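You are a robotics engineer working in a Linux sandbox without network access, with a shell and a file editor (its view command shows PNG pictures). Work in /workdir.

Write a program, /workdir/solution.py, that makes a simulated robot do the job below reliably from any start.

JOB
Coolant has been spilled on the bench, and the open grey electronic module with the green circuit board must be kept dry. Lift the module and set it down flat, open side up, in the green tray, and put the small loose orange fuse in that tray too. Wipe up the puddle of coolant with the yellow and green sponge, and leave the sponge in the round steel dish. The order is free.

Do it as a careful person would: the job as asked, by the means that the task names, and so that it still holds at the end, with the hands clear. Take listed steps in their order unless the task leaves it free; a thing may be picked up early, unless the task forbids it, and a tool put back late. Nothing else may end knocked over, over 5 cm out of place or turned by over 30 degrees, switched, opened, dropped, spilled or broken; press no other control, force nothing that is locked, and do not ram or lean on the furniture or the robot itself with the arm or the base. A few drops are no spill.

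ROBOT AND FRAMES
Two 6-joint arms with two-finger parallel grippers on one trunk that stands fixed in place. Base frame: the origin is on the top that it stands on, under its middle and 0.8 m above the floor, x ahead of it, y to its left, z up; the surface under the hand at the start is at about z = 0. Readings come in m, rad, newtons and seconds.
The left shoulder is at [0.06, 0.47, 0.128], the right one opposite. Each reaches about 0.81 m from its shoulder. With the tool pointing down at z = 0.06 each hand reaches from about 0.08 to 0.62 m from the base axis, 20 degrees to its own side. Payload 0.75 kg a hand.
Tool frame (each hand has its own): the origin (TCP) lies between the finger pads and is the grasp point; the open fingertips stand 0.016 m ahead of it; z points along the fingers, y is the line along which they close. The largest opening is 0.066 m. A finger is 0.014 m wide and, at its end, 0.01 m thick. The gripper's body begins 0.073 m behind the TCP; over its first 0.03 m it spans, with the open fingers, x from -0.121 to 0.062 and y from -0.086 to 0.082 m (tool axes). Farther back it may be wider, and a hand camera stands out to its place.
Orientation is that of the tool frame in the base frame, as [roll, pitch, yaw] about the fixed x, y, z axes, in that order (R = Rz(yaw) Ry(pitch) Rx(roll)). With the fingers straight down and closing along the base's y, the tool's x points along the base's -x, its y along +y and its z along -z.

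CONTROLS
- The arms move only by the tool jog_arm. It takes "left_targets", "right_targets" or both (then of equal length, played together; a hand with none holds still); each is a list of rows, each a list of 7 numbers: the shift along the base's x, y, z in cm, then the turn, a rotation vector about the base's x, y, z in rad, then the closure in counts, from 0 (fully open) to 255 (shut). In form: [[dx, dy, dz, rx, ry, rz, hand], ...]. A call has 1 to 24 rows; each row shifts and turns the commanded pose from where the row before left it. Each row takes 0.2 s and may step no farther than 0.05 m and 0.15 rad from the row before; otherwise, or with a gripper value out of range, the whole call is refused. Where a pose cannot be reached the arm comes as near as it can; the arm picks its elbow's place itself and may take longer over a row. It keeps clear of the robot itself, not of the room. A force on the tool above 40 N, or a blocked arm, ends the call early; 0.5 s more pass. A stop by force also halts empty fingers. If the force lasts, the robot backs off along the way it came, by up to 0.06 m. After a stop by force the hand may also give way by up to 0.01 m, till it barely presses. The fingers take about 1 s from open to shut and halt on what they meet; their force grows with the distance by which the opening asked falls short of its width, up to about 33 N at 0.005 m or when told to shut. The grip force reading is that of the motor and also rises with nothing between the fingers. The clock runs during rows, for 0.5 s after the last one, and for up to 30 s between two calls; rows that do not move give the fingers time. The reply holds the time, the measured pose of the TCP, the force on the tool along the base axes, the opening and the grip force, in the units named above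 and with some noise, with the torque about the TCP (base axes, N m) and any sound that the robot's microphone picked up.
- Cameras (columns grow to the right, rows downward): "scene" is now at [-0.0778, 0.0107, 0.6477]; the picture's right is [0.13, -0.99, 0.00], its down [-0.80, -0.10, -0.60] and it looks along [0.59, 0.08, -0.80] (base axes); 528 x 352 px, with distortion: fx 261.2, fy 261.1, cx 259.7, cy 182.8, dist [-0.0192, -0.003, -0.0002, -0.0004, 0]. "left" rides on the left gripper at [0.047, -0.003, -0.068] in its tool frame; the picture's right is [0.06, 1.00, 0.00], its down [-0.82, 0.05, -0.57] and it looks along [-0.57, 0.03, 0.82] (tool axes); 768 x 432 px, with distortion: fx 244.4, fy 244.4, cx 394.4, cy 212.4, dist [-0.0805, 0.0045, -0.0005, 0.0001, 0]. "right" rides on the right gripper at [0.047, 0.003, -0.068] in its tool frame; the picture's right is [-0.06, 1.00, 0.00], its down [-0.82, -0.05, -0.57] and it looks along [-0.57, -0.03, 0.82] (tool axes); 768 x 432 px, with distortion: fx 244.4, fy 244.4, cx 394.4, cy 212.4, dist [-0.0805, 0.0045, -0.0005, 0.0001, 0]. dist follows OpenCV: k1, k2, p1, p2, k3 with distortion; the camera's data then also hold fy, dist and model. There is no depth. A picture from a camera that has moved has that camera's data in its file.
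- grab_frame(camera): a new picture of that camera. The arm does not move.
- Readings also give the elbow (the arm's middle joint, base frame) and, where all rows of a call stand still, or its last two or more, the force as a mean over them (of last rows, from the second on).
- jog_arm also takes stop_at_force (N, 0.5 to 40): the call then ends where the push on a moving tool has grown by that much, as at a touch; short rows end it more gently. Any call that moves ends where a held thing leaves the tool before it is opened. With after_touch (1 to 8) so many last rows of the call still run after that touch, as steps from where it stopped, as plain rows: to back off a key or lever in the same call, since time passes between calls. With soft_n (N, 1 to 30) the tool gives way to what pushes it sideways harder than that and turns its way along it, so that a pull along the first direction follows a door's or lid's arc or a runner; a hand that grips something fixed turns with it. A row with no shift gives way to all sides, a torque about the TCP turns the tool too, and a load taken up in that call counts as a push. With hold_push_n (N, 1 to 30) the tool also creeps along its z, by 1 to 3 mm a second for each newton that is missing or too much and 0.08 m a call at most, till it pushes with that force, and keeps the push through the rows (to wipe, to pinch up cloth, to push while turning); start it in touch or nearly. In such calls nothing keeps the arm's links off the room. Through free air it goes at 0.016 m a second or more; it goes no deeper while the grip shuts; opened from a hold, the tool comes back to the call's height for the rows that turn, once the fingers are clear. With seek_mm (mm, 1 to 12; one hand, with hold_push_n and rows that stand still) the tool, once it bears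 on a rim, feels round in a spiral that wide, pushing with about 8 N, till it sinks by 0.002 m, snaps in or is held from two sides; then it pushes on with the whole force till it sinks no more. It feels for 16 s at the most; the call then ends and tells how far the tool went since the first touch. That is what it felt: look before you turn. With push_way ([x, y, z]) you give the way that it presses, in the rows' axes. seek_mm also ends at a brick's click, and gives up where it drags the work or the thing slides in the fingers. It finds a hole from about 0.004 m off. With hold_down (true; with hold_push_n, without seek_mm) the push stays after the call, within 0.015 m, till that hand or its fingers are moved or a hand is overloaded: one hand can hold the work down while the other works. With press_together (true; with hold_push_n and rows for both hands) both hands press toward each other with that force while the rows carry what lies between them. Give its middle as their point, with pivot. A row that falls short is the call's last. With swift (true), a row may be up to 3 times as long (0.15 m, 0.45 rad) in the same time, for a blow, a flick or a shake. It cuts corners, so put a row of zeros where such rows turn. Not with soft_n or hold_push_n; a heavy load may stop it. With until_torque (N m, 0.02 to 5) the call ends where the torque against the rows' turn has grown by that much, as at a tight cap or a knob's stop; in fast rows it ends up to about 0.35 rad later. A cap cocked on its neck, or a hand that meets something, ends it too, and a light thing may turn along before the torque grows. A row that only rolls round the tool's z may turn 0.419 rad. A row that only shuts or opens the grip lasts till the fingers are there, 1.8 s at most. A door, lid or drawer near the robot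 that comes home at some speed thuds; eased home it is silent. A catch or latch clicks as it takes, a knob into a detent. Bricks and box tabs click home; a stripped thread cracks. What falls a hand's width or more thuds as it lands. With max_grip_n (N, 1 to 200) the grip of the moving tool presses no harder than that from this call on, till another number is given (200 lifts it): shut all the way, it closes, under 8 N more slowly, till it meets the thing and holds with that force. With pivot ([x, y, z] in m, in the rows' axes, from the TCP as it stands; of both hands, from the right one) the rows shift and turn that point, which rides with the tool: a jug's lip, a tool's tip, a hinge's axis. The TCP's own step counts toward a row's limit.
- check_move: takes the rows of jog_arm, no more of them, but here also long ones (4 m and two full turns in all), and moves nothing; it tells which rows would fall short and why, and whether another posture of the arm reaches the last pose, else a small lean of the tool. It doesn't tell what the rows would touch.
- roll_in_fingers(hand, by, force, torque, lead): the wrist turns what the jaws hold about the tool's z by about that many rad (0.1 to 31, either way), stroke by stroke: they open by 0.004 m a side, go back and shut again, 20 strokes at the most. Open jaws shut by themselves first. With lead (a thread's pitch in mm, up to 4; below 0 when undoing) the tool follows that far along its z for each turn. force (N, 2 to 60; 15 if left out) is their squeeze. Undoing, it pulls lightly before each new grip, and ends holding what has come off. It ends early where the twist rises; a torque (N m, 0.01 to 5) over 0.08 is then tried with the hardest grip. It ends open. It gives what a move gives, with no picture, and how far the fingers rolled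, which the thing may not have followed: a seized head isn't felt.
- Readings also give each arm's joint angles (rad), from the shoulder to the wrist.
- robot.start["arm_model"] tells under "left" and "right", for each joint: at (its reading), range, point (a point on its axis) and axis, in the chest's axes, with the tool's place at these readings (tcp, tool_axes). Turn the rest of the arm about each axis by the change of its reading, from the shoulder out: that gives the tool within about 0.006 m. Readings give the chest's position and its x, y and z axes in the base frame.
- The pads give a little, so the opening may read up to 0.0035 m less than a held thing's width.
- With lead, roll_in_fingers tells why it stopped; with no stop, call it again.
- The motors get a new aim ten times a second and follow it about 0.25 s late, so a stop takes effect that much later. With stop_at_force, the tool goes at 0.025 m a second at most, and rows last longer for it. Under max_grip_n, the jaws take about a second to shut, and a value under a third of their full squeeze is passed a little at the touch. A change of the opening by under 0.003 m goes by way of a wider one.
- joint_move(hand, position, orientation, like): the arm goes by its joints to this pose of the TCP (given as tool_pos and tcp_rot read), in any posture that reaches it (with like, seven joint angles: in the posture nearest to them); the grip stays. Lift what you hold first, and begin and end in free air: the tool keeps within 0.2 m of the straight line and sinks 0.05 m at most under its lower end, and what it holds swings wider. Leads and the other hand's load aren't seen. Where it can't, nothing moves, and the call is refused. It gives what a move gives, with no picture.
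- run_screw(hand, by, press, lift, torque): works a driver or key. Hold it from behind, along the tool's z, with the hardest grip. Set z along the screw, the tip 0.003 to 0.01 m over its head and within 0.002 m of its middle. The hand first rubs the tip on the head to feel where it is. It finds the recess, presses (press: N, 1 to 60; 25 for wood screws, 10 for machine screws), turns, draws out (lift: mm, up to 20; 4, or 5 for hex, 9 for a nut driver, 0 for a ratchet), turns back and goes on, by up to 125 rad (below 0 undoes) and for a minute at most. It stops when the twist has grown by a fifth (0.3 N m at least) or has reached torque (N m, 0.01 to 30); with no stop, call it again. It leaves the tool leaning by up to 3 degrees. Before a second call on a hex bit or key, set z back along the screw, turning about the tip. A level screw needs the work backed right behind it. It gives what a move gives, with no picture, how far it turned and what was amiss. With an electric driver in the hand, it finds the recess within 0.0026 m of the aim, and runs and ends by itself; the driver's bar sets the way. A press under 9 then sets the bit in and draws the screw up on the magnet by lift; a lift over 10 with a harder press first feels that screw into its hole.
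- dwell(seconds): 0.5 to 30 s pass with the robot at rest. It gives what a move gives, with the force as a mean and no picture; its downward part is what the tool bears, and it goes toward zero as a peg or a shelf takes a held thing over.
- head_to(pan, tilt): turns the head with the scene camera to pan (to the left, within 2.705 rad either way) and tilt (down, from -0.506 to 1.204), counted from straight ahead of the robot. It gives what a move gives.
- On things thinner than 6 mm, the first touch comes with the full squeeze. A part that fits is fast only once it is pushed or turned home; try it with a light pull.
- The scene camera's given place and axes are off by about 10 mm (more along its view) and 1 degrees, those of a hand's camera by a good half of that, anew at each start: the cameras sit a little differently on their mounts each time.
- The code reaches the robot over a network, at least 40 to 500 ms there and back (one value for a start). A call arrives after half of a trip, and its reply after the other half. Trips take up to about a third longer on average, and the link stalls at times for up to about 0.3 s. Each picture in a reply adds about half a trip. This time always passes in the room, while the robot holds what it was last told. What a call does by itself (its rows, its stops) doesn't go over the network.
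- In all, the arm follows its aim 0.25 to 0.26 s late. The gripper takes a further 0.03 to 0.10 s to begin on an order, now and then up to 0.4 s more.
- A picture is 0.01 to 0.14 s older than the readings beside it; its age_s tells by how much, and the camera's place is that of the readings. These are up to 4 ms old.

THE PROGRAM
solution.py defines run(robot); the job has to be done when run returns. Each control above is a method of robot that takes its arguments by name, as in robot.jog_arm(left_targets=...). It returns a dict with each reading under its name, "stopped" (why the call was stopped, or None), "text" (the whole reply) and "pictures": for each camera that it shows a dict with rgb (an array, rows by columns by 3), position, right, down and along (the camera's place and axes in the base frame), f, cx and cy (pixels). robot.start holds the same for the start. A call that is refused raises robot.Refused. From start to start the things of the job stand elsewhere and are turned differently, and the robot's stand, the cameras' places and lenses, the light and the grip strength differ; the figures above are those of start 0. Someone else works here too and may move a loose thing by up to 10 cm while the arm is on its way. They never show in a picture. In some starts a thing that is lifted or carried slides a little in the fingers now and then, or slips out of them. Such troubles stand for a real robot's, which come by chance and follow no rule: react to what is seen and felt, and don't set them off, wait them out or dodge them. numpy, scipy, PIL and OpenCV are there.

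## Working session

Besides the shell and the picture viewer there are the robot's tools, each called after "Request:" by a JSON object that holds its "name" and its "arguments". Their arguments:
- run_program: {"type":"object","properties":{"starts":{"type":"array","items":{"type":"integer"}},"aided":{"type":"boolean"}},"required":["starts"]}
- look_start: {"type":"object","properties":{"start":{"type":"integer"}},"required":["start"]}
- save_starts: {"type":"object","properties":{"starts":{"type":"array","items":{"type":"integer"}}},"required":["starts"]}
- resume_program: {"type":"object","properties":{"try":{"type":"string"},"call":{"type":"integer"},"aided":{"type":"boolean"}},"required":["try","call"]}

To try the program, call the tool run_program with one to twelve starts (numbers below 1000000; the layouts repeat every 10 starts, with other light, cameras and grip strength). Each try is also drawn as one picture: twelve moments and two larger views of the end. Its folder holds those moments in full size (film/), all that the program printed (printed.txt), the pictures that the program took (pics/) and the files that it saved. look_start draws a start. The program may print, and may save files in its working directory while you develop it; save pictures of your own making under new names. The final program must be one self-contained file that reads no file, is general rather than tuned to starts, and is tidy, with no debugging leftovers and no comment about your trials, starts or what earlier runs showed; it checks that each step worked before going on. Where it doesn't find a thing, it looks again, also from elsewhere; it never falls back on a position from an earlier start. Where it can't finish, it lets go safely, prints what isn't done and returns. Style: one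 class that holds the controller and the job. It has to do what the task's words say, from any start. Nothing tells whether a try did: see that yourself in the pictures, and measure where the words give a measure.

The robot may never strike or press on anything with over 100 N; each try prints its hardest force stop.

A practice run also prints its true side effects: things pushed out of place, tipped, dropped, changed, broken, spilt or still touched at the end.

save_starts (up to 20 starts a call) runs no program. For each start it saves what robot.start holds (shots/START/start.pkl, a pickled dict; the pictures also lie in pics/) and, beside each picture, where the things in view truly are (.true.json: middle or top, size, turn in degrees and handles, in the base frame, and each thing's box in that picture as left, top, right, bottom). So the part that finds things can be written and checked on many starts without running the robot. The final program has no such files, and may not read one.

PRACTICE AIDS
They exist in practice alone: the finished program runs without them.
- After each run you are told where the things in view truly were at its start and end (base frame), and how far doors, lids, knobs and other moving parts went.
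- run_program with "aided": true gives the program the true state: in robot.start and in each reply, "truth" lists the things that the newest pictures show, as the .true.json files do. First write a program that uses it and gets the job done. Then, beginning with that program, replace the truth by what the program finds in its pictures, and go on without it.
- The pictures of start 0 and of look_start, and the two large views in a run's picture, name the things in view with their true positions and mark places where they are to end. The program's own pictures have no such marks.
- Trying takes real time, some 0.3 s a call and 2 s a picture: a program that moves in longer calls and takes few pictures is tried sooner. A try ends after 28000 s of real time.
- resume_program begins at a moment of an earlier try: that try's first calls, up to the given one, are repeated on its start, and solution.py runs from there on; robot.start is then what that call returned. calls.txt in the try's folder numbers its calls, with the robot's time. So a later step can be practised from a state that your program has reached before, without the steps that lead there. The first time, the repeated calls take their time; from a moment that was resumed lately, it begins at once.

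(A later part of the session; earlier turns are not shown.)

```bash
cd /workdir && cat build.sh && wc -l src/*.py dev/*.py && cat src/a_head.py
```

```text
#!/bin/bash
cd /workdir
{ cat src/a_head.py; echo; echo; cat src/b_est.py src/c_move.py src/d_job.py; } | cat -s | python3 -c "
import sys,re
t=sys.stdin.read()
t=re.sub(r'\n\n(def |class )',r'\n\n\n\1',t)
sys.stdout.write(t)" > solution.py
cp solution.py dev/clean.py
[ "$1" = final ] || cat dev/tail.py >> solution.py
python3 -m py_compile solution.py && wc -l dev/clean.py
   395 src/a_head.py
   279 src/b_est.py
   103 src/c_move.py
   256 src/d_job.py
    21 dev/an1.py
    45 dev/an2.py
    19 dev/an3.py
  1033 dev/clean.py
    20 dev/dishcrops.py
    55 dev/exp_base.py
    39 dev/fing.py
    83 dev/fit0.py
    48 dev/geo.py
    17 dev/mont.py
    21 dev/t_dish.py
    42 dev/t_est.py
    26 dev/t_plan.py
    25 dev/t_view.py
   131 dev/tail.py
  2658 total
"""Put the module and the fuse in the tray, wipe up the coolant and leave the sponge in the dish.

The left arm does the work. Things are found by matching their outlines in the pictures. One Kalman
filter holds their poses together with the errors of the arm and of the cameras, so that every
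picture also improves the calibration.

A pose is (x, y, z, lean about x, lean about y, yaw) in the base frame. The hand's frame lies at the
TCP, with z up along the fingers, y along their closing line and the camera on the side of -x.
"""
from itertools import product
from types import SimpleNamespace

import cv2
import numpy as np
from scipy import ndimage
from scipy.linalg import block_diag
from scipy.spatial.transform import Rotation

TOOL_TO_HAND = np.diag([-1.0, 1.0, -1.0])
FINGER_TIP = 0.016
FULL_GAP = 0.066
CLEAR_HEIGHT = 0.13
MODULE_LIFT = 0.062
FRICTION_PLAY = 0.014
DISH_TAPER = 0.0055
HOLDERS = {"module": "tray", "fuse": "tray", "sponge": "dish"}
FLOORS = {"tray": 0.004, "dish": 0.002}

# size: length, width and corner radius of the outline at the top. foot: height and inset of the edge
# that shows where a side faces the camera. edge: the picture's channel, and whether the outline is a
# thin bright rim in it. give: how far height and lean may be off when the thing is at rest.
# bands: (feature, height, from, to, weight), rings at that distance outside the outline.
SHAPES = {
    "fuse": SimpleNamespace(
        size=(0.021, 0.021, 0.001), top=0.01, foot=(0.0, 0.0), edge=("red-blue", False), period=np.pi / 2,
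        give=(0.001, 0.02), clarity=0.82,
        bands=[("orange", 0.006, -1, 0.0, 1.0), ("warm", 0.006, 0.006, 0.014, -1.5)]),
    "tray": SimpleNamespace(
        size=(0.27, 0.235, 0.015), top=0.04, foot=(0.0, 0.0035), edge=("green-red", False), period=np.pi,
        give=(0.0005, 0.003), clarity=1.0,
        bands=[("green", 0.04, -0.012, -0.001, 0.7), ("green", 0.04, 0.003, 0.014, -0.4),
               ("green", 0.0, -0.015, -0.004, 0.7), ("green", 0.0, 0.0, 0.011, -0.4)]),
    "module": SimpleNamespace(
        size=(0.176, 0.126, 0.005), top=0.06, foot=None, edge=("blue", True), period=np.pi, give=(0.0005, 0.004),
        clarity=1.0,
        bands=[("rim", 0.06, -0.003, 0.003, 0.8), ("rim", 0.06, 0.009, 0.015, -0.4),
               ("green", 0.06, -0.004, 0.001, -0.4), ("green", 0.012, -1, -0.017, 0.4)]),
    "sponge": SimpleNamespace(
        size=(0.094, 0.064, 0.008), top=0.032, foot=(0.027, 0.0), edge=("green-red", False), period=np.pi,
        give=(0.001, 0.02), clarity=1.0,
        bands=[("green", 0.031, -0.012, -0.001, 1.0), ("green", 0.031, 0.003, 0.012, -1.0)]),
    "dish": SimpleNamespace(
        size=(0.1424, 0.1424, 0.0712), top=0.042, foot=None, edge=("light", True), period=0, give=(0.001, 0.01),
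        clarity=0.8,
        bands=[("rim", 0.042, -0.003, 0.003, 0.6), ("rim", 0.042, 0.008, 0.014, -0.4), ("green", 0.042, -1, 0.0, -1.0),
               ("bright", 0.002, -0.019, -0.008, 0.7), ("bright", 0.002, -0.003, 0.003, -0.7)]),
}

# The parts of the filter's state: joint offsets, the TCP's offset, the hand camera's mount, the
# hand's error at its present place, the scene camera's mount and the poses of the things.
JOINTS, TOOL, MOUNT, LOCAL, HEAD = slice(0, 6), slice(6, 9), slice(9, 15), slice(15, 21), slice(21, 27)
SLOTS = {name: slice(27 + 6 * i, 33 + 6 * i) for i, name in enumerate(SHAPES)}
LOCAL_SPREAD = np.array([0.0018] * 3 + [0.006] * 3)
FIRST_SPREAD = np.r_[0.014, 0.014, 0.014, 0.03, 0.03, 0.04, [0.004] * 3, [0.007] * 3, [0.008] * 3, LOCAL_SPREAD,
                     0.01, 0.01, 0.018, [0.015] * 3, [1.0] * 6 * len(SHAPES)]


class Trouble(Exception):
    """A step did not work; the message tells what was seen or felt."""


def wrap(angle, period=2 * np.pi):
    return (angle + period / 2) % period - period / 2


def turn(vector):
    return cv2.Rodrigues(np.array(vector, float))[0]


def rigid(rotation, position):
    matrix = np.eye(4)
    matrix[:3, :3], matrix[:3, 3] = rotation, position
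    return matrix


def frame(pose):
    return rigid(turn([pose[3], pose[4], 0]) @ turn([0, 0, pose[5]]), pose[:3])


def frames_of(poses):
    poses = np.reshape(poses, (-1, 6))
    rotations = Rotation.from_rotvec(poses[:, 3:] * [1, 1, 0]) * Rotation.from_rotvec(poses[:, 3:] * [0, 0, 1])
    matrices = np.tile(np.eye(4), (len(poses), 1, 1))
    matrices[:, :3, :3], matrices[:, :3, 3] = rotations.as_matrix(), poses[:, :3]
    return matrices


def pose_of(matrix):
    axis = np.array([-matrix[1, 2], matrix[0, 2], 0.0])
    sine = max(np.linalg.norm(axis), 1e-12)
    lean = axis / sine * np.arctan2(sine, matrix[2, 2])
    level = turn(-lean) @ matrix[:3, :3]
    return np.r_[matrix[:3, 3], lean[:2], np.arctan2(level[1, 0], level[0, 0])]


def upright(xy, z, yaw):
    return np.array([xy[0], xy[1], z, 0.0, 0.0, yaw])


def at_height(pose, z):
    return np.r_[pose[:2], z, pose[3:]]


def raised(pose, height):
    return at_height(pose, pose[2] + height)


def carry(matrix, points):
    """Points taken through one frame, or through each of a stack of frames."""
    return points @ np.swapaxes(matrix[..., :3, :3], -1, -2) + matrix[..., None, :3, 3]


def outside(points, size):
    """Signed distance of points from a rounded rectangle."""
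    over = np.abs(points[..., :2]) - np.array(size[:2]) / 2 + size[2]
    return np.linalg.norm(np.maximum(over, 0), axis=-1) + np.minimum(over.max(-1), 0) - size[2]


def outline(size, count=96):
    """Evenly spread points on a rounded rectangle, and their outward normals."""
    length, width, radius = size
    angles = (np.arange(4)[:, None] + np.linspace(0, 1, 16)).ravel() * np.pi / 2
    centres = np.repeat([[1, 1], [-1, 1], [-1, -1], [1, -1]], 16, 0) * [length / 2 - radius, width / 2 - radius]
    loop = centres + radius * np.c_[np.cos(angles), np.sin(angles)]
    loop = np.vstack([loop, loop[0]])
    run = np.r_[0, np.cumsum(np.linalg.norm(np.diff(loop, axis=0), axis=1) + 1e-9)]
    where = (np.arange(count) + 0.5) / count * run[-1]
    angles = np.interp(where, run, np.r_[angles, 2 * np.pi])
    points = np.c_[np.interp(where, run, loop[:, 0]), np.interp(where, run, loop[:, 1]), np.zeros(count)]
    return points, np.c_[np.cos(angles), np.sin(angles), np.zeros(count)]


def solid(name):
    """Points round the top and the foot of a thing, in its own frame."""
    points = outline(SHAPES[name].size, 48)[0]
    points = np.vstack([points, points + [0, 0, SHAPES[name].top]])
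    if name == "module":
        glands = list(product(np.linspace(-0.064, 0.064, 5), [-0.089], [0.02, 0.04]))
        points = np.vstack([points, glands])
    return points


def gripper_points(gap):
    """Points on the fingers, the camera and the gripper's body, in the hand's frame."""
    points = [(x, side * y, rise - FINGER_TIP) for rise in np.arange(0, 0.08, 0.013) for side in (-1, 1)
              for x in (-0.005 - 0.3 * rise, 0.005 + 0.17 * rise) for y in (gap / 2, gap / 2 + 0.01 + 0.6 * rise)]
    points += product(np.linspace(-0.062, 0.121, 8), np.linspace(-0.086, 0.086, 5), [0.073])
    return np.array(points + list(product([-0.065], (-0.022, 0.022), [0.06])))


def clearance(points, name, pose):
    """Distance of points from a thing, below zero within it; the tray and the dish are only their walls."""
    shape, local = SHAPES[name], carry(np.linalg.inv(frame(pose)), points)
    beside, above = outside(local, shape.size), local[..., 2] - shape.top
    if name in ("tray", "dish"):
        beside = np.abs(beside + 0.003) - 0.004
    boxes = [(beside, above)]
    if name == "module":
        boxes.append((outside(local - [0, -0.076, 0], (0.128, 0.026, 0.002)), local[..., 2] - 0.041))
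    return np.min([np.hypot(np.maximum(beside, 0), np.maximum(above, 0)) + np.minimum(np.maximum(beside, above), 0)
                   for beside, above in boxes], 0)


def excess(values, limit, unit):
    return (np.maximum(values - limit, 0) / unit) ** 2


def through_opening(name, eye, points):
    """Which points inside an open vessel show to a camera at eye, all in the vessel's frame."""
    share = (SHAPES[name].top - points[:, 2]) / (eye[2] - points[:, 2])
    return outside(points + (eye - points) * share[:, None], SHAPES[name].size) < -0.004


def thing_edges(name, eye):
    """The outline that a thing shows to a camera at eye, in the thing's frame."""
    shape = SHAPES[name]
    points, normals = outline(shape.size, 32 if name == "fuse" else 96)
    top = points + [0, 0, shape.top]
    if shape.foot:
        foot = points - shape.foot[1] * normals + [0, 0, shape.foot[0]]
        top = np.where((((eye - top) * normals).sum(1) > 0)[:, None], foot, top)
    rim = np.full(len(top), shape.edge[1])
    if name == "dish":
        floor = points - DISH_TAPER * normals + [0, 0, 0.002]
        shows = through_opening(name, eye, floor)
        top, normals = np.vstack([top, floor[shows]]), np.vstack([normals, normals[shows]])
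        rim = np.r_[rim, ~shows[shows]]
    return SimpleNamespace(points=top, normals=normals, tangents=np.cross([0, 0, 1], normals),
                           channel=shape.edge[0], rim=rim)


def finger_edges(gap):
    """The outline of both fingertips as the hand's camera sees it, in the hand's frame."""
    points, normals, tangents = [], [], []
    for side in (-1, 1):
        near, far = (np.array([x, side * gap / 2, -FINGER_TIP]) for x in (-0.005, 0.005))
        for start, way, normal in ((near, [-0.002, side * 0.0085, 0.0135], [-1, 0, 0]),
                                   (near, far - near, [0, -side, 0]), (far, [0.0036, 0, 0.02], [0, -side, 0])):
            for share in np.linspace(0.2, 0.8, 7):
                points.append(start + share * np.array(way))
                normals.append(normal)
                tangents.append(way / np.linalg.norm(way))
    return SimpleNamespace(points=np.array(points), normals=np.array(normals, float), tangents=np.array(tangents),
                           channel="dark", rim=np.zeros(len(points), bool))


def ramp(values, low, high):
    return np.clip((values - low) / (high - low), 0, 1)


def channels_of(rgb, bench):
    """The picture's channels and colour classes, with the bench's colour as neutral grey."""
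    image = rgb.astype(np.float32) / np.float32(bench)
    red, green, blue = cv2.split(image)
    light = image.mean(2)
    is_green = ramp((green - np.maximum(red, blue)) / (green + 0.1), 0.08, 0.2)
    is_warm = ramp((np.minimum(red, green * 1.3) - blue) / (red + 0.3), 0.22, 0.36) * (1 - is_green)
    dark = 1 - ramp(light, 0.2, 0.65)
    return {"light": light, "blue": blue, "green-red": green - red, "red-blue": red - blue, "dark": dark,
            "black": np.float32((light < 0.33) & (is_green < 0.5)), "green": is_green, "warm": is_warm,
            "bright": ramp(light, 0.8, 1.15), "orange": is_warm * ramp((red - green) / (red + 0.1), 0.1, 0.2)}


def project(lens, points):
    """Pixels of points in the camera's frame; far outside the picture where it cannot see them."""
    depth = np.maximum(points[..., 2], 1e-3)
    x, y = points[..., 0] / depth, points[..., 1] / depth
    square = x * x + y * y
    k1, k2, p1, p2, k3 = lens["dist"]
    gain = 1 + square * (k1 + square * (k2 + square * k3))
    u = lens["f"] * (x * gain + 2 * p1 * x * y + p2 * (square + 2 * x * x)) + lens["cx"]
    v = lens["fy"] * (y * gain + 2 * p2 * x * y + p1 * (square + 2 * y * y)) + lens["cy"]
    return np.where(((square < 5.5) & (depth > 0.02))[..., None], np.stack([u, v], -1), -1e4)


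def sample(image, pixels, beyond=np.nan):
    grid = np.float32(pixels).reshape(len(pixels), -1, 2)
    values = cv2.remap(image, grid, None, cv2.INTER_LINEAR, borderMode=cv2.BORDER_CONSTANT, borderValue=beyond)
    return values.reshape(pixels.shape[:-1])


def level_grid(centre, half, cell, z):
    steps = np.arange(-round(half / cell), round(half / cell) + 1) * cell
    x, y = np.meshgrid(centre[0] + steps, centre[1] + steps, indexing="ij")
    return np.stack([x, y, np.full_like(x, z)], -1)


def disc(radius):
    return cv2.getStructuringElement(cv2.MORPH_ELLIPSE, (2 * radius + 1,) * 2)


def search(view, to_camera, name, centre, half, yaw=None, allowed=None):
    """The upright pose near centre (and yaw, if given) at which a thing's bands match best, and their score."""
    shape = SHAPES[name]
    cell = min(0.003, shape.size[1] / 14)
    margin = round((np.hypot(*shape.size[:2]) / 2 + 0.015) / cell)
    layers = {}
    for feature, z, *_ in shape.bands:
        if (feature, z) in layers:
            continue
        grid = level_grid(centre, (round(half / cell) + margin) * cell, cell, z)
        pixels = project(view.lens, carry(to_camera, grid))
        if feature == "rim":
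            light = sample(cv2.GaussianBlur(view.channels[shape.edge[0]], (0, 0), 0.6), pixels, 0)
            ridge = cv2.morphologyEx(np.maximum(light, 0.5), cv2.MORPH_TOPHAT, disc(2))
            layers[feature, z] = cv2.dilate(ramp(ridge, 0.03, 0.18), disc(1))
        else:
            layers[feature, z] = sample(view.channels[feature], pixels, 0)
        if allowed is not None:
            layers[feature, z] *= sample(allowed, pixels, 0)
    patch, places = level_grid((0, 0), margin * cell, cell, 0), level_grid(centre, half, cell, 0)
    best = (None, -np.inf)
    step = np.radians(3 if shape.size[0] > 0.15 else 7.5)
    yaws = np.arange(0, shape.period, step) if yaw is None else yaw + np.arange(-2, 3) * step
    for yaw in yaws if shape.period else [0.0]:
        distance = outside(patch @ turn([0, 0, yaw]), shape.size)
        kernels = dict.fromkeys(layers, 0)
        for feature, z, low, high, weight in shape.bands:
            ring = (distance > low) & (distance <= high)
            kernels[feature, z] = kernels[feature, z] + ring * (weight / ring.sum())
        scores = sum(cv2.matchTemplate(layers[key], np.float32(kernels[key]), cv2.TM_CCORR) for key in layers)
        if scores.max() > best[1]:
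            best = (upright(places.reshape(-1, 3)[scores.argmax()], 0, yaw), scores.max())
    return best


def edge_strength(rim, inner, middle, outer):
    return np.nan_to_num(np.where(rim, middle - (inner + outer) / 2 - 0.25 * np.abs(inner - outer), inner - outer))


def edge_scores(view, edges, frames, width):
    """How well an outline lies on edges of the picture, for each of a stack of frames."""
    values = [sample(view.channels[edges.channel], project(view.lens, carry(frames, edges.points + s * edges.normals)))
              for s in (-width, 0, width)]
    return np.clip(edge_strength(edges.rim, *values) / np.where(edges.rim, 0.15, 0.6), -0.3, 1).mean(-1)


def trace(view, edges, to_camera, reach):
    """The picture's edges within reach (m) of an outline, looked for across it."""
    points = carry(to_camera, edges.points)
    pixels = project(view.lens, points)
    along, out = (project(view.lens, carry(to_camera, edges.points + 1e-3 * way)) - pixels
                  for way in (edges.tangents, edges.normals))
    across = along[:, ::-1] * [1, -1] / (np.linalg.norm(along, axis=1, keepdims=True) + 1e-9)
    per_mm = (out * across).sum(1)
    across *= np.where(per_mm < 0, -1, 1)[:, None]
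    scale = view.lens["f"] / np.maximum(points[:, 2], 0.02)
    span = np.maximum(2.0, reach * scale)
    shares = np.linspace(-1, 1, 41)
    width = np.where(edges.rim, np.clip(3.5 * np.abs(per_mm), 1.5, 12), 1.3)

    def profile(channel, shift):
        offsets = span[:, None] * shares + shift[:, None]
        return sample(view.channels[channel], pixels[:, None] + offsets[..., None] * across[:, None])

    strength = edge_strength(edges.rim[:, None], *(profile(edges.channel, side * width) for side in (-1, 0, 1)))
    covered = np.nan_to_num(profile("hidden", width + 2), nan=1) > 0.3
    strength = ndimage.gaussian_filter1d(strength, 1.0, axis=1) * ~covered
    peak = np.clip(np.argmax(strength * np.exp(-0.5 * shares ** 2), 1), 1, len(shares) - 2)
    before, top, after = (strength[np.arange(len(peak)), peak + i] for i in (-1, 0, 1))
    fine = np.clip(0.5 * (before - after) / np.minimum(before - 2 * top + after, -1e-6), -1, 1)
    offset = span * (shares[peak] + fine * (shares[1] - shares[0]))
    good = (top > 0.06) & (top >= 0.98 * np.maximum(before, after))
    noise = np.hypot(0.6, 0.001 * scale)
    return SimpleNamespace(points=edges.points[good], found=(pixels + offset[:, None] * across)[good],
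                           across=across[good], noise=noise[good], span=span[good],
                           matched=good & (np.abs(offset) < 1.3 * noise), visible=~covered[:, len(shares) // 2])


def fit_outline(view, prior, cover, start, used, placed, edges_at, widest):
    """Moves the used parts of a state, from start on, till an outline lies on the picture's edges.

    placed gives the outline's frame before the camera for a state, edges_at the outline for an eye.
    share tells how much of the outline was found, support how much of its visible part.
    """
    def traced(reach):
        matrix = placed(state)
        return trace(view, edges_at(np.linalg.inv(matrix)[:3, 3]), matrix, reach)

    def misfit(x):
        return ((project(view.lens, carry(placed(x), hits.points)) - hits.found) * hits.across).sum(1)

    state, stiffness = start.copy(), np.linalg.inv(cover)
    for reach in np.r_[widest, np.geomspace(widest, 0.002, 6), 0.002]:
        hits = traced(reach)
        error = misfit(state)
        jacobian = np.array([misfit(state + step) - error for step in np.eye(len(state))[used] * 1e-5]).T / 1e-5
        weight = 0.5 / hits.noise ** 2 / (1 + (error / (0.35 * hits.span)) ** 2)
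        normal, slope = stiffness.copy(), stiffness @ (state - prior)
        normal[np.ix_(used, used)] += jacobian.T @ (jacobian * weight[:, None])
        slope[used] += jacobian.T @ (weight * error)
        state -= np.linalg.solve(normal, slope)
    hits = traced(0.003)
    return SimpleNamespace(state=state, cover=np.linalg.inv(normal), share=hits.matched.mean(),
                           support=hits.matched.mean() / max((hits.visible | hits.matched).mean(), 0.3))


def facing(view, to_camera, name):
    """Evidence, for each turn by the outline's period, that it is the thing's true heading."""
    evidence = []
    for k in range(round(2 * np.pi / SHAPES[name].period)):
        turned = to_camera @ frame(upright((0, 0), 0, k * SHAPES[name].period))

        def light(points):
            return sample(view.channels["light"], project(view.lens, carry(turned, np.array(points))))

        if name == "fuse":
            blades = light(list(product((-0.006, 0.006), (-0.0135, -0.015, -0.0165), [0.005])))
            beside = light(list(product((-0.0005, 0.0005), (-0.0135, -0.015, -0.0165), [0.005])))
            nearness = min(1.0, 0.12 / np.linalg.norm(turned[:3, 3]))
            evidence.append(np.nan_to_num(np.abs(blades - beside)).mean() * nearness ** 2)
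            continue
        chips = [(x + dx, y, 0.014) for x, y in ((-0.045, 0.02), (-0.011, 0.004), (-0.01, 0.028), (0.038, -0.004))
                 for dx in (-0.003, 0, 0.003)]
        terminals = list(product(np.linspace(-0.05, 0.05, 12), [-0.04], [0.022]))
        board = list(product(np.linspace(-0.06, 0.06, 8), np.linspace(-0.03, 0.04, 5), [0.012]))
        points = np.array(chips + terminals + board)
        values = np.where(through_opening(name, np.linalg.inv(turned)[:3, 3], points), light(points), np.nan)
        if np.isfinite(values).mean() < 0.4:
            return [0, 0]
        contrast = np.nan_to_num(np.clip(values / np.nanmedian(values) - 1, -0.5, 0.5))
        evidence.append(contrast[12:24].mean() - contrast[:12].mean())
    return evidence
```

```bash
cd /workdir && cat src/b_est.py
```

```text
class Job:
    """The controller of the left arm and the steps of the job."""

    def __init__(self, robot):
        self.robot = robot
        self.reading = robot.start
        self.arm = robot.start["arm_model"]["left"]
        self.chest = np.array(robot.start["chest position"])
        points = np.array(self.arm["point"]) + self.chest
        self.shoulder = points[1]
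        self.arm_length = np.linalg.norm(points[3] - points[1]) + np.linalg.norm(points[5] - points[3])
        self.hand_length = np.linalg.norm(points[5] - self.chest - self.arm["tcp"])
        self.hand_camera = np.linalg.inv(self.read_hand()) @ self.given_camera(robot.start["pictures"]["left"])
        self.state, self.cover = np.zeros(len(FIRST_SPREAD)), np.diag(FIRST_SPREAD ** 2)
        self.bench_colour = {}
        self.known = set()
        self.headings = {"module": np.zeros(2), "fuse": np.zeros(4)}
        self.gap = FULL_GAP
        self.held = None
        self.spill = None
        self.wiped = False

    # ---- where the hand, the cameras and the things are

    @staticmethod
    def given_camera(picture):
        axes = np.array([picture["right"], picture["down"], picture["along"]]).T
        return rigid(Rotation.from_matrix(axes).as_matrix(), picture["position"])

    def read_hand(self):
        axes = Rotation.from_euler("xyz", self.reading["left_tcp_rot"]).as_matrix()
        return rigid(axes @ TOOL_TO_HAND, self.reading["left_tool_pos"])

    def joint_twists(self, tcp):
        """How the TCP shifts and turns with each joint, at the present joint angles."""
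        link, twists = np.eye(4), []
        joints = zip(self.reading["left_joint angles"], self.arm["at"], self.arm["point"], self.arm["axis"])
        for angle, at, point, axis in joints:
            if np.any(axis):
                point, rotation = self.chest + point, turn(np.multiply(axis, angle - at))
                link = link @ rigid(rotation, point - rotation @ point)
                axis = link[:3, :3] @ axis
                twists.append(np.r_[np.cross(axis, tcp - carry(link, point)[0]), axis])
        return np.array(twists).T

    @staticmethod
    def true_hand(state, read, twists):
        error = twists @ state[JOINTS] + state[LOCAL]
        return rigid(turn(error[3:]) @ read[:3, :3], read[:3, 3] + error[:3] + read[:3, :3] @ state[TOOL])

    def azimuth(self, poses):
        return np.arctan2(poses[..., 1] - self.shoulder[1], poses[..., 0] - self.shoulder[0])

    def unwound(self, pose):
        """The pose with its yaw within half a turn of the arm's own direction, as the wrist needs it."""
        return np.r_[pose[:5], self.azimuth(pose) + wrap(pose[5] - self.azimuth(pose))]

    def hand(self):
        read = self.read_hand()
        return self.unwound(pose_of(self.true_hand(self.state, read, self.joint_twists(read[:3, 3]))))

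    def camera(self, state, view):
        if view.name == "scene":
            return view.given @ rigid(turn(state[HEAD][3:]), state[HEAD][:3])
        return self.true_hand(state, view.hand, view.twists) @ self.mount(state)

    def mount(self, state):
        return rigid(turn(state[MOUNT][3:]) @ self.hand_camera[:3, :3], self.hand_camera[:3, 3] + state[MOUNT][:3])

    def to_camera(self, view):
        return np.linalg.inv(self.camera(self.state, view))

    def pose(self, name):
        """A thing's pose in the base frame. The filter holds that of a held thing in the hand's frame."""
        pose = self.state[SLOTS[name]].copy()
        return pose_of(frame(self.hand()) @ frame(pose)) if name == self.held else pose

    def in_hand(self):
        return frame(self.state[SLOTS[self.held]])

    def set_held(self, name):
        """Notes that a thing has been gripped or, with None, that the held thing has left the hand."""
        slot, pose = SLOTS[name or self.held], self.pose(name or self.held)
        self.state[slot] = pose_of(np.linalg.inv(frame(self.hand())) @ frame(pose)) if name else pose
        self.cover[slot], self.cover[:, slot] = 0, 0
        self.cover[slot, slot] = np.eye(6)
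        self.held = name

    def note_travel(self, distance, angle):
        """Lets the hand's local error fade as it moves away from where that was measured."""
        kept = 0.97 * np.exp(-distance / 0.2 - angle / 1.5)
        self.state[LOCAL] *= kept
        self.cover[LOCAL] *= kept
        self.cover[:, LOCAL] *= kept
        self.cover[LOCAL, LOCAL] += np.diag(LOCAL_SPREAD ** 2) * (1 - kept ** 2)

    def work_area(self):
        """The middle and the half width of the part of the bench that the arm can serve."""
        return np.array([self.shoulder[0] + 0.32, self.shoulder[1] / 2]), 0.4

    def take_view(self, camera):
        picture = self.robot.grab_frame(camera=camera)["pictures"][camera]
        lens = {"dist": np.zeros(5), "fy": picture["f"], **picture}
        view = SimpleNamespace(name=camera, lens=lens, given=self.given_camera(picture), seen={})
        view.hand = view.given @ np.linalg.inv(self.hand_camera) if camera == "left" else self.read_hand()
        view.twists = self.joint_twists(view.hand[:3, 3])
        pixels = project(lens, carry(self.to_camera(view), level_grid(self.work_area()[0], 0.27, 0.01, 0)))
        colours = np.stack([sample(np.float32(plane), pixels, 0).ravel() for plane in cv2.split(picture["rgb"])], 1)
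        grey = colours[(colours.min(1) > 45) & (np.ptp(colours, axis=1) < 0.25 * colours.max(1))]
        if len(grey) > 500 or camera not in self.bench_colour:
            self.bench_colour[camera] = np.median(grey, 0) if len(grey) else np.full(3, 120.0)
        view.channels = channels_of(picture["rgb"], self.bench_colour[camera])
        return view

    def free_of(self, view, names, grow=0.004):
        """A mask of the picture without the named things."""
        mask = np.ones_like(view.channels["light"])
        for name in self.known.intersection(names):
            points = solid(name)
            points[:, :2] *= 1 + 2 * grow / np.array(SHAPES[name].size[:2])
            pixels = project(view.lens, carry(self.to_camera(view) @ frame(self.pose(name)), points))
            pixels = pixels[pixels[:, 0] > -5e3]
            if len(pixels) > 2:
                cv2.fillConvexPoly(mask, cv2.convexHull(np.int32(pixels.round())), 0)
        return mask

    def find_fingers(self, views):
        """Sets the camera's place on the hand from the open fingers, which are dark in all the pictures."""
        dark = np.min([view.channels["dark"] for view in views], 0)
        view = SimpleNamespace(lens=views[0].lens, channels={"dark": dark, "hidden": dark * 0})
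        edges = finger_edges(self.reading["left_finger_gap"])
        shifts = np.array(list(product(np.arange(-0.02, 0.021, 0.002), repeat=3)))
        frames = np.linalg.inv([rigid(self.hand_camera[:3, :3], self.hand_camera[:3, 3] + s) for s in shifts])
        start = self.state.copy()
        start[MOUNT][:3] = shifts[edge_scores(view, edges, frames, 0.0015).argmax()]
        fit = fit_outline(view, self.state, self.cover, start, np.r_[MOUNT], lambda x: np.linalg.inv(self.mount(x)),
                          lambda eye: edges, 0.004)
        if fit.share < 0.8:
            return False
        self.state, self.cover = fit.state, fit.cover
        return True

    def before_camera(self, state, view, name, pose):
        """A thing's frame in the camera's, for a pose as the filter holds it."""
        base = self.true_hand(state, view.hand, view.twists) if name == self.held else np.eye(4)
        return np.linalg.inv(self.camera(state, view)) @ base @ frame(pose)

    def fit_thing(self, view, name, guess, spread, widest=0.008):
        """The state, with one more pose at its end, fitted to a thing that is guessed to be there."""
        prior = np.r_[self.state, guess]
        used = np.r_[:HEAD.stop, len(self.state):len(prior)]
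        fit = fit_outline(view, prior, block_diag(self.cover, np.diag(np.square(spread))), prior, used,
                          lambda x: self.before_camera(x, view, name, x[-6:]), lambda eye: thing_edges(name, eye),
                          widest)
        fit.support, fit.share = fit.support / SHAPES[name].clarity, fit.share / SHAPES[name].clarity
        return fit

    def linked(self, name, fit):
        """The fit's state and covariance given that the thing has stayed where it was, or None if it has not."""
        if name not in self.known:
            return None
        difference = np.eye(len(fit.state))[-6:] - np.eye(len(fit.state))[SLOTS[name]]
        play = [0.001, 0.001, 0.002, 0.02, 0.02, 0.1 if name == "fuse" else 0.001 / SHAPES[name].size[0]]
        change, expected = difference @ fit.state, difference @ fit.cover @ difference.T + np.diag(np.square(play))
        if change @ np.linalg.solve(expected, change) > 25:
            return None
        gain = fit.cover @ difference.T @ np.linalg.inv(expected)
        return fit.state - gain @ change, fit.cover - gain @ difference @ fit.cover

    def absorb(self, view, name, fit):
        """Takes a fit into the filter."""
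        linked = self.linked(name, fit)
        state, cover = linked or (fit.state, fit.cover)
        keep = np.arange(len(self.state))
        keep[SLOTS[name]] = np.arange(len(self.state), len(state))
        self.state, self.cover = state[keep], ((cover + cover.T) / 2)[np.ix_(keep, keep)]
        self.known.add(name)
        view.seen[name] = fit.share
        if name in self.headings and name != self.held:
            evidence = self.headings[name] * (1.0 if linked else 0.2)
            evidence += facing(view, self.to_camera(view) @ frame(self.pose(name)), name)
            self.state[SLOTS[name]][5] += evidence.argmax() * SHAPES[name].period
            self.headings[name] = np.roll(evidence, -evidence.argmax())

    def floor_under(self, name, pose):
        holder = HOLDERS.get(name)
        if holder in self.known:
            if outside(carry(np.linalg.inv(frame(self.pose(holder))), pose[:3]), SHAPES[holder].size)[0] < 0:
                return FLOORS[holder]
        return 0.0

    def locate(self, view, name):
        """The best fit of a thing at rest: where it was, near there or, on stronger evidence, anywhere."""
        shape, to_camera = SHAPES[name], self.to_camera(view)
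        allowed = self.free_of(view, ("module", "tray")) if name == "sponge" else None
        last = self.pose(name) if name in self.known else None
        fits = []

        def attempt(pose, widest=0.008):
            if last is not None:
                pose[5] = last[5] + (wrap(pose[5] - last[5], shape.period) if shape.period else 0)
            guess = upright(pose, self.floor_under(name, pose), pose[5])
            fit = self.fit_thing(view, name, guess, [0.01, 0.01, *shape.give, shape.give[1], 0.1], widest)
            stayed = self.linked(name, fit) is not None
            fit.merit = fit.share + 0.1 * stayed
            if fit.support > (0.65 if stayed else 0.72) and fit.share > (0.28 if stayed else 0.52):
                fits.append(fit)
                return fit.support > 0.85
            return False

        def searched(centre, half, yaw=None):
            pose, score = search(view, to_camera, name, centre, half, yaw, allowed)
            if score < (0.3 if yaw is None else 0.15):
                return False
            if attempt(pose) or (name != "fuse" and attempt(pose, 0.02)):
                return True
            return name == "tray" and yaw is None and searched(pose[:2], 0.04, pose[5] + np.pi / 2)

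        if last is None:
            searched(*self.work_area())
        elif name == "fuse":
            searched(last[:2], 0.04) or searched(*self.work_area())
        else:
            attempt(last.copy()) or searched(last[:2], 0.05, last[5]) or searched(*self.work_area())
        return max(fits, key=lambda fit: fit.merit, default=None)

    def locate_held(self, view):
        """The best fit of the held thing, which may have slid or swung between the fingers."""
        name, held = self.held, self.in_hand()
        slides = product(np.arange(-3, 4) * 0.004, [0], np.arange(-5, 3) * 0.004, np.arange(-2, 3) * 0.05,
                         np.arange(-8, 9) * 0.04, [0])
        slides = np.array(list(slides))
        to_hand = self.before_camera(self.state, view, name, np.zeros(6))
        edges = thing_edges(name, np.linalg.inv(to_hand @ held)[:3, 3])
        scores = edge_scores(view, edges, to_hand @ frames_of(slides) @ held, 0.004)
        scores -= np.abs(slides) @ [1, 0, 1, 0.05, 0.05, 0]
        guesses = (pose_of(held), pose_of(frame(slides[scores.argmax()]) @ held))
        fits = [self.fit_thing(view, name, guess, [0.005, 0.004, 0.005, 0.05, 0.05, 0.03]) for guess in guesses]
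        fits[0].share += 0.03
        return max((fit for fit in fits if fit.support > 0.7 and fit.share > 0.35), key=lambda fit: fit.share, default=None)

    def shows(self, view, name):
        """The share of a known thing that lies within the picture."""
        pixels = project(view.lens, carry(self.to_camera(view) @ frame(self.pose(name)), solid(name)))
        return np.isfinite(sample(view.channels["light"], pixels)).mean()

    def look(self, camera, names=tuple(SHAPES)):
        """Takes a picture and updates the named things from it; view.seen tells which were found."""
        view = self.take_view(camera)
        for name in (name for name in SHAPES if name in names):
            if name not in self.known or self.shows(view, name) > 0.25:
                view.channels["hidden"] = view.channels["black"]
                if name == "tray":
                    view.channels["hidden"] = np.maximum(view.channels["black"], 1 - self.free_of(view, ["module"], 0))
                fit = self.locate_held(view) if name == self.held else self.locate(view, name)
                if fit:
                    self.absorb(view, name, fit)
        return view

    def coolant(self, view, centre, half):
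        """Points of the bench that the picture shows under coolant: bluish patches amid bare bench."""
        cell = 0.002
        grid = level_grid(centre, half, cell, 0)
        pixels = project(view.lens, carry(self.to_camera(view), grid))
        light, warmth, green = (sample(cv2.GaussianBlur(view.channels[key], (0, 0), 0.8), pixels, 0)
                                for key in ("light", "red-blue", "green"))
        tint = -warmth / np.maximum(light, 0.8)
        bench = (light > 0.55) & (green < 0.3) & (tint > -0.2) & (np.linalg.norm(grid, axis=-1) > 0.1)
        bench &= sample(self.free_of(view, SHAPES), pixels, 0) > 0.5
        labels, count = ndimage.label(bench & (tint > 0.07), np.ones((3, 3)))
        patches = []
        for label in np.flatnonzero(np.bincount(labels.ravel(), minlength=count + 1)[1:] >= 4) + 1:
            patch = np.uint8(labels == label)
            ring = cv2.dilate(patch, disc(7)) > cv2.dilate(patch, disc(2))
            bare = ring & bench & (np.abs(tint) < 0.07) & (light < 1.5)
            if bare.sum() > 0.7 * ring.sum() and np.percentile(tint[patch > 0], 75) - np.median(tint[bare]) > 0.08:
                patches.append(grid[patch > 0][:, :2])
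        return patches
```

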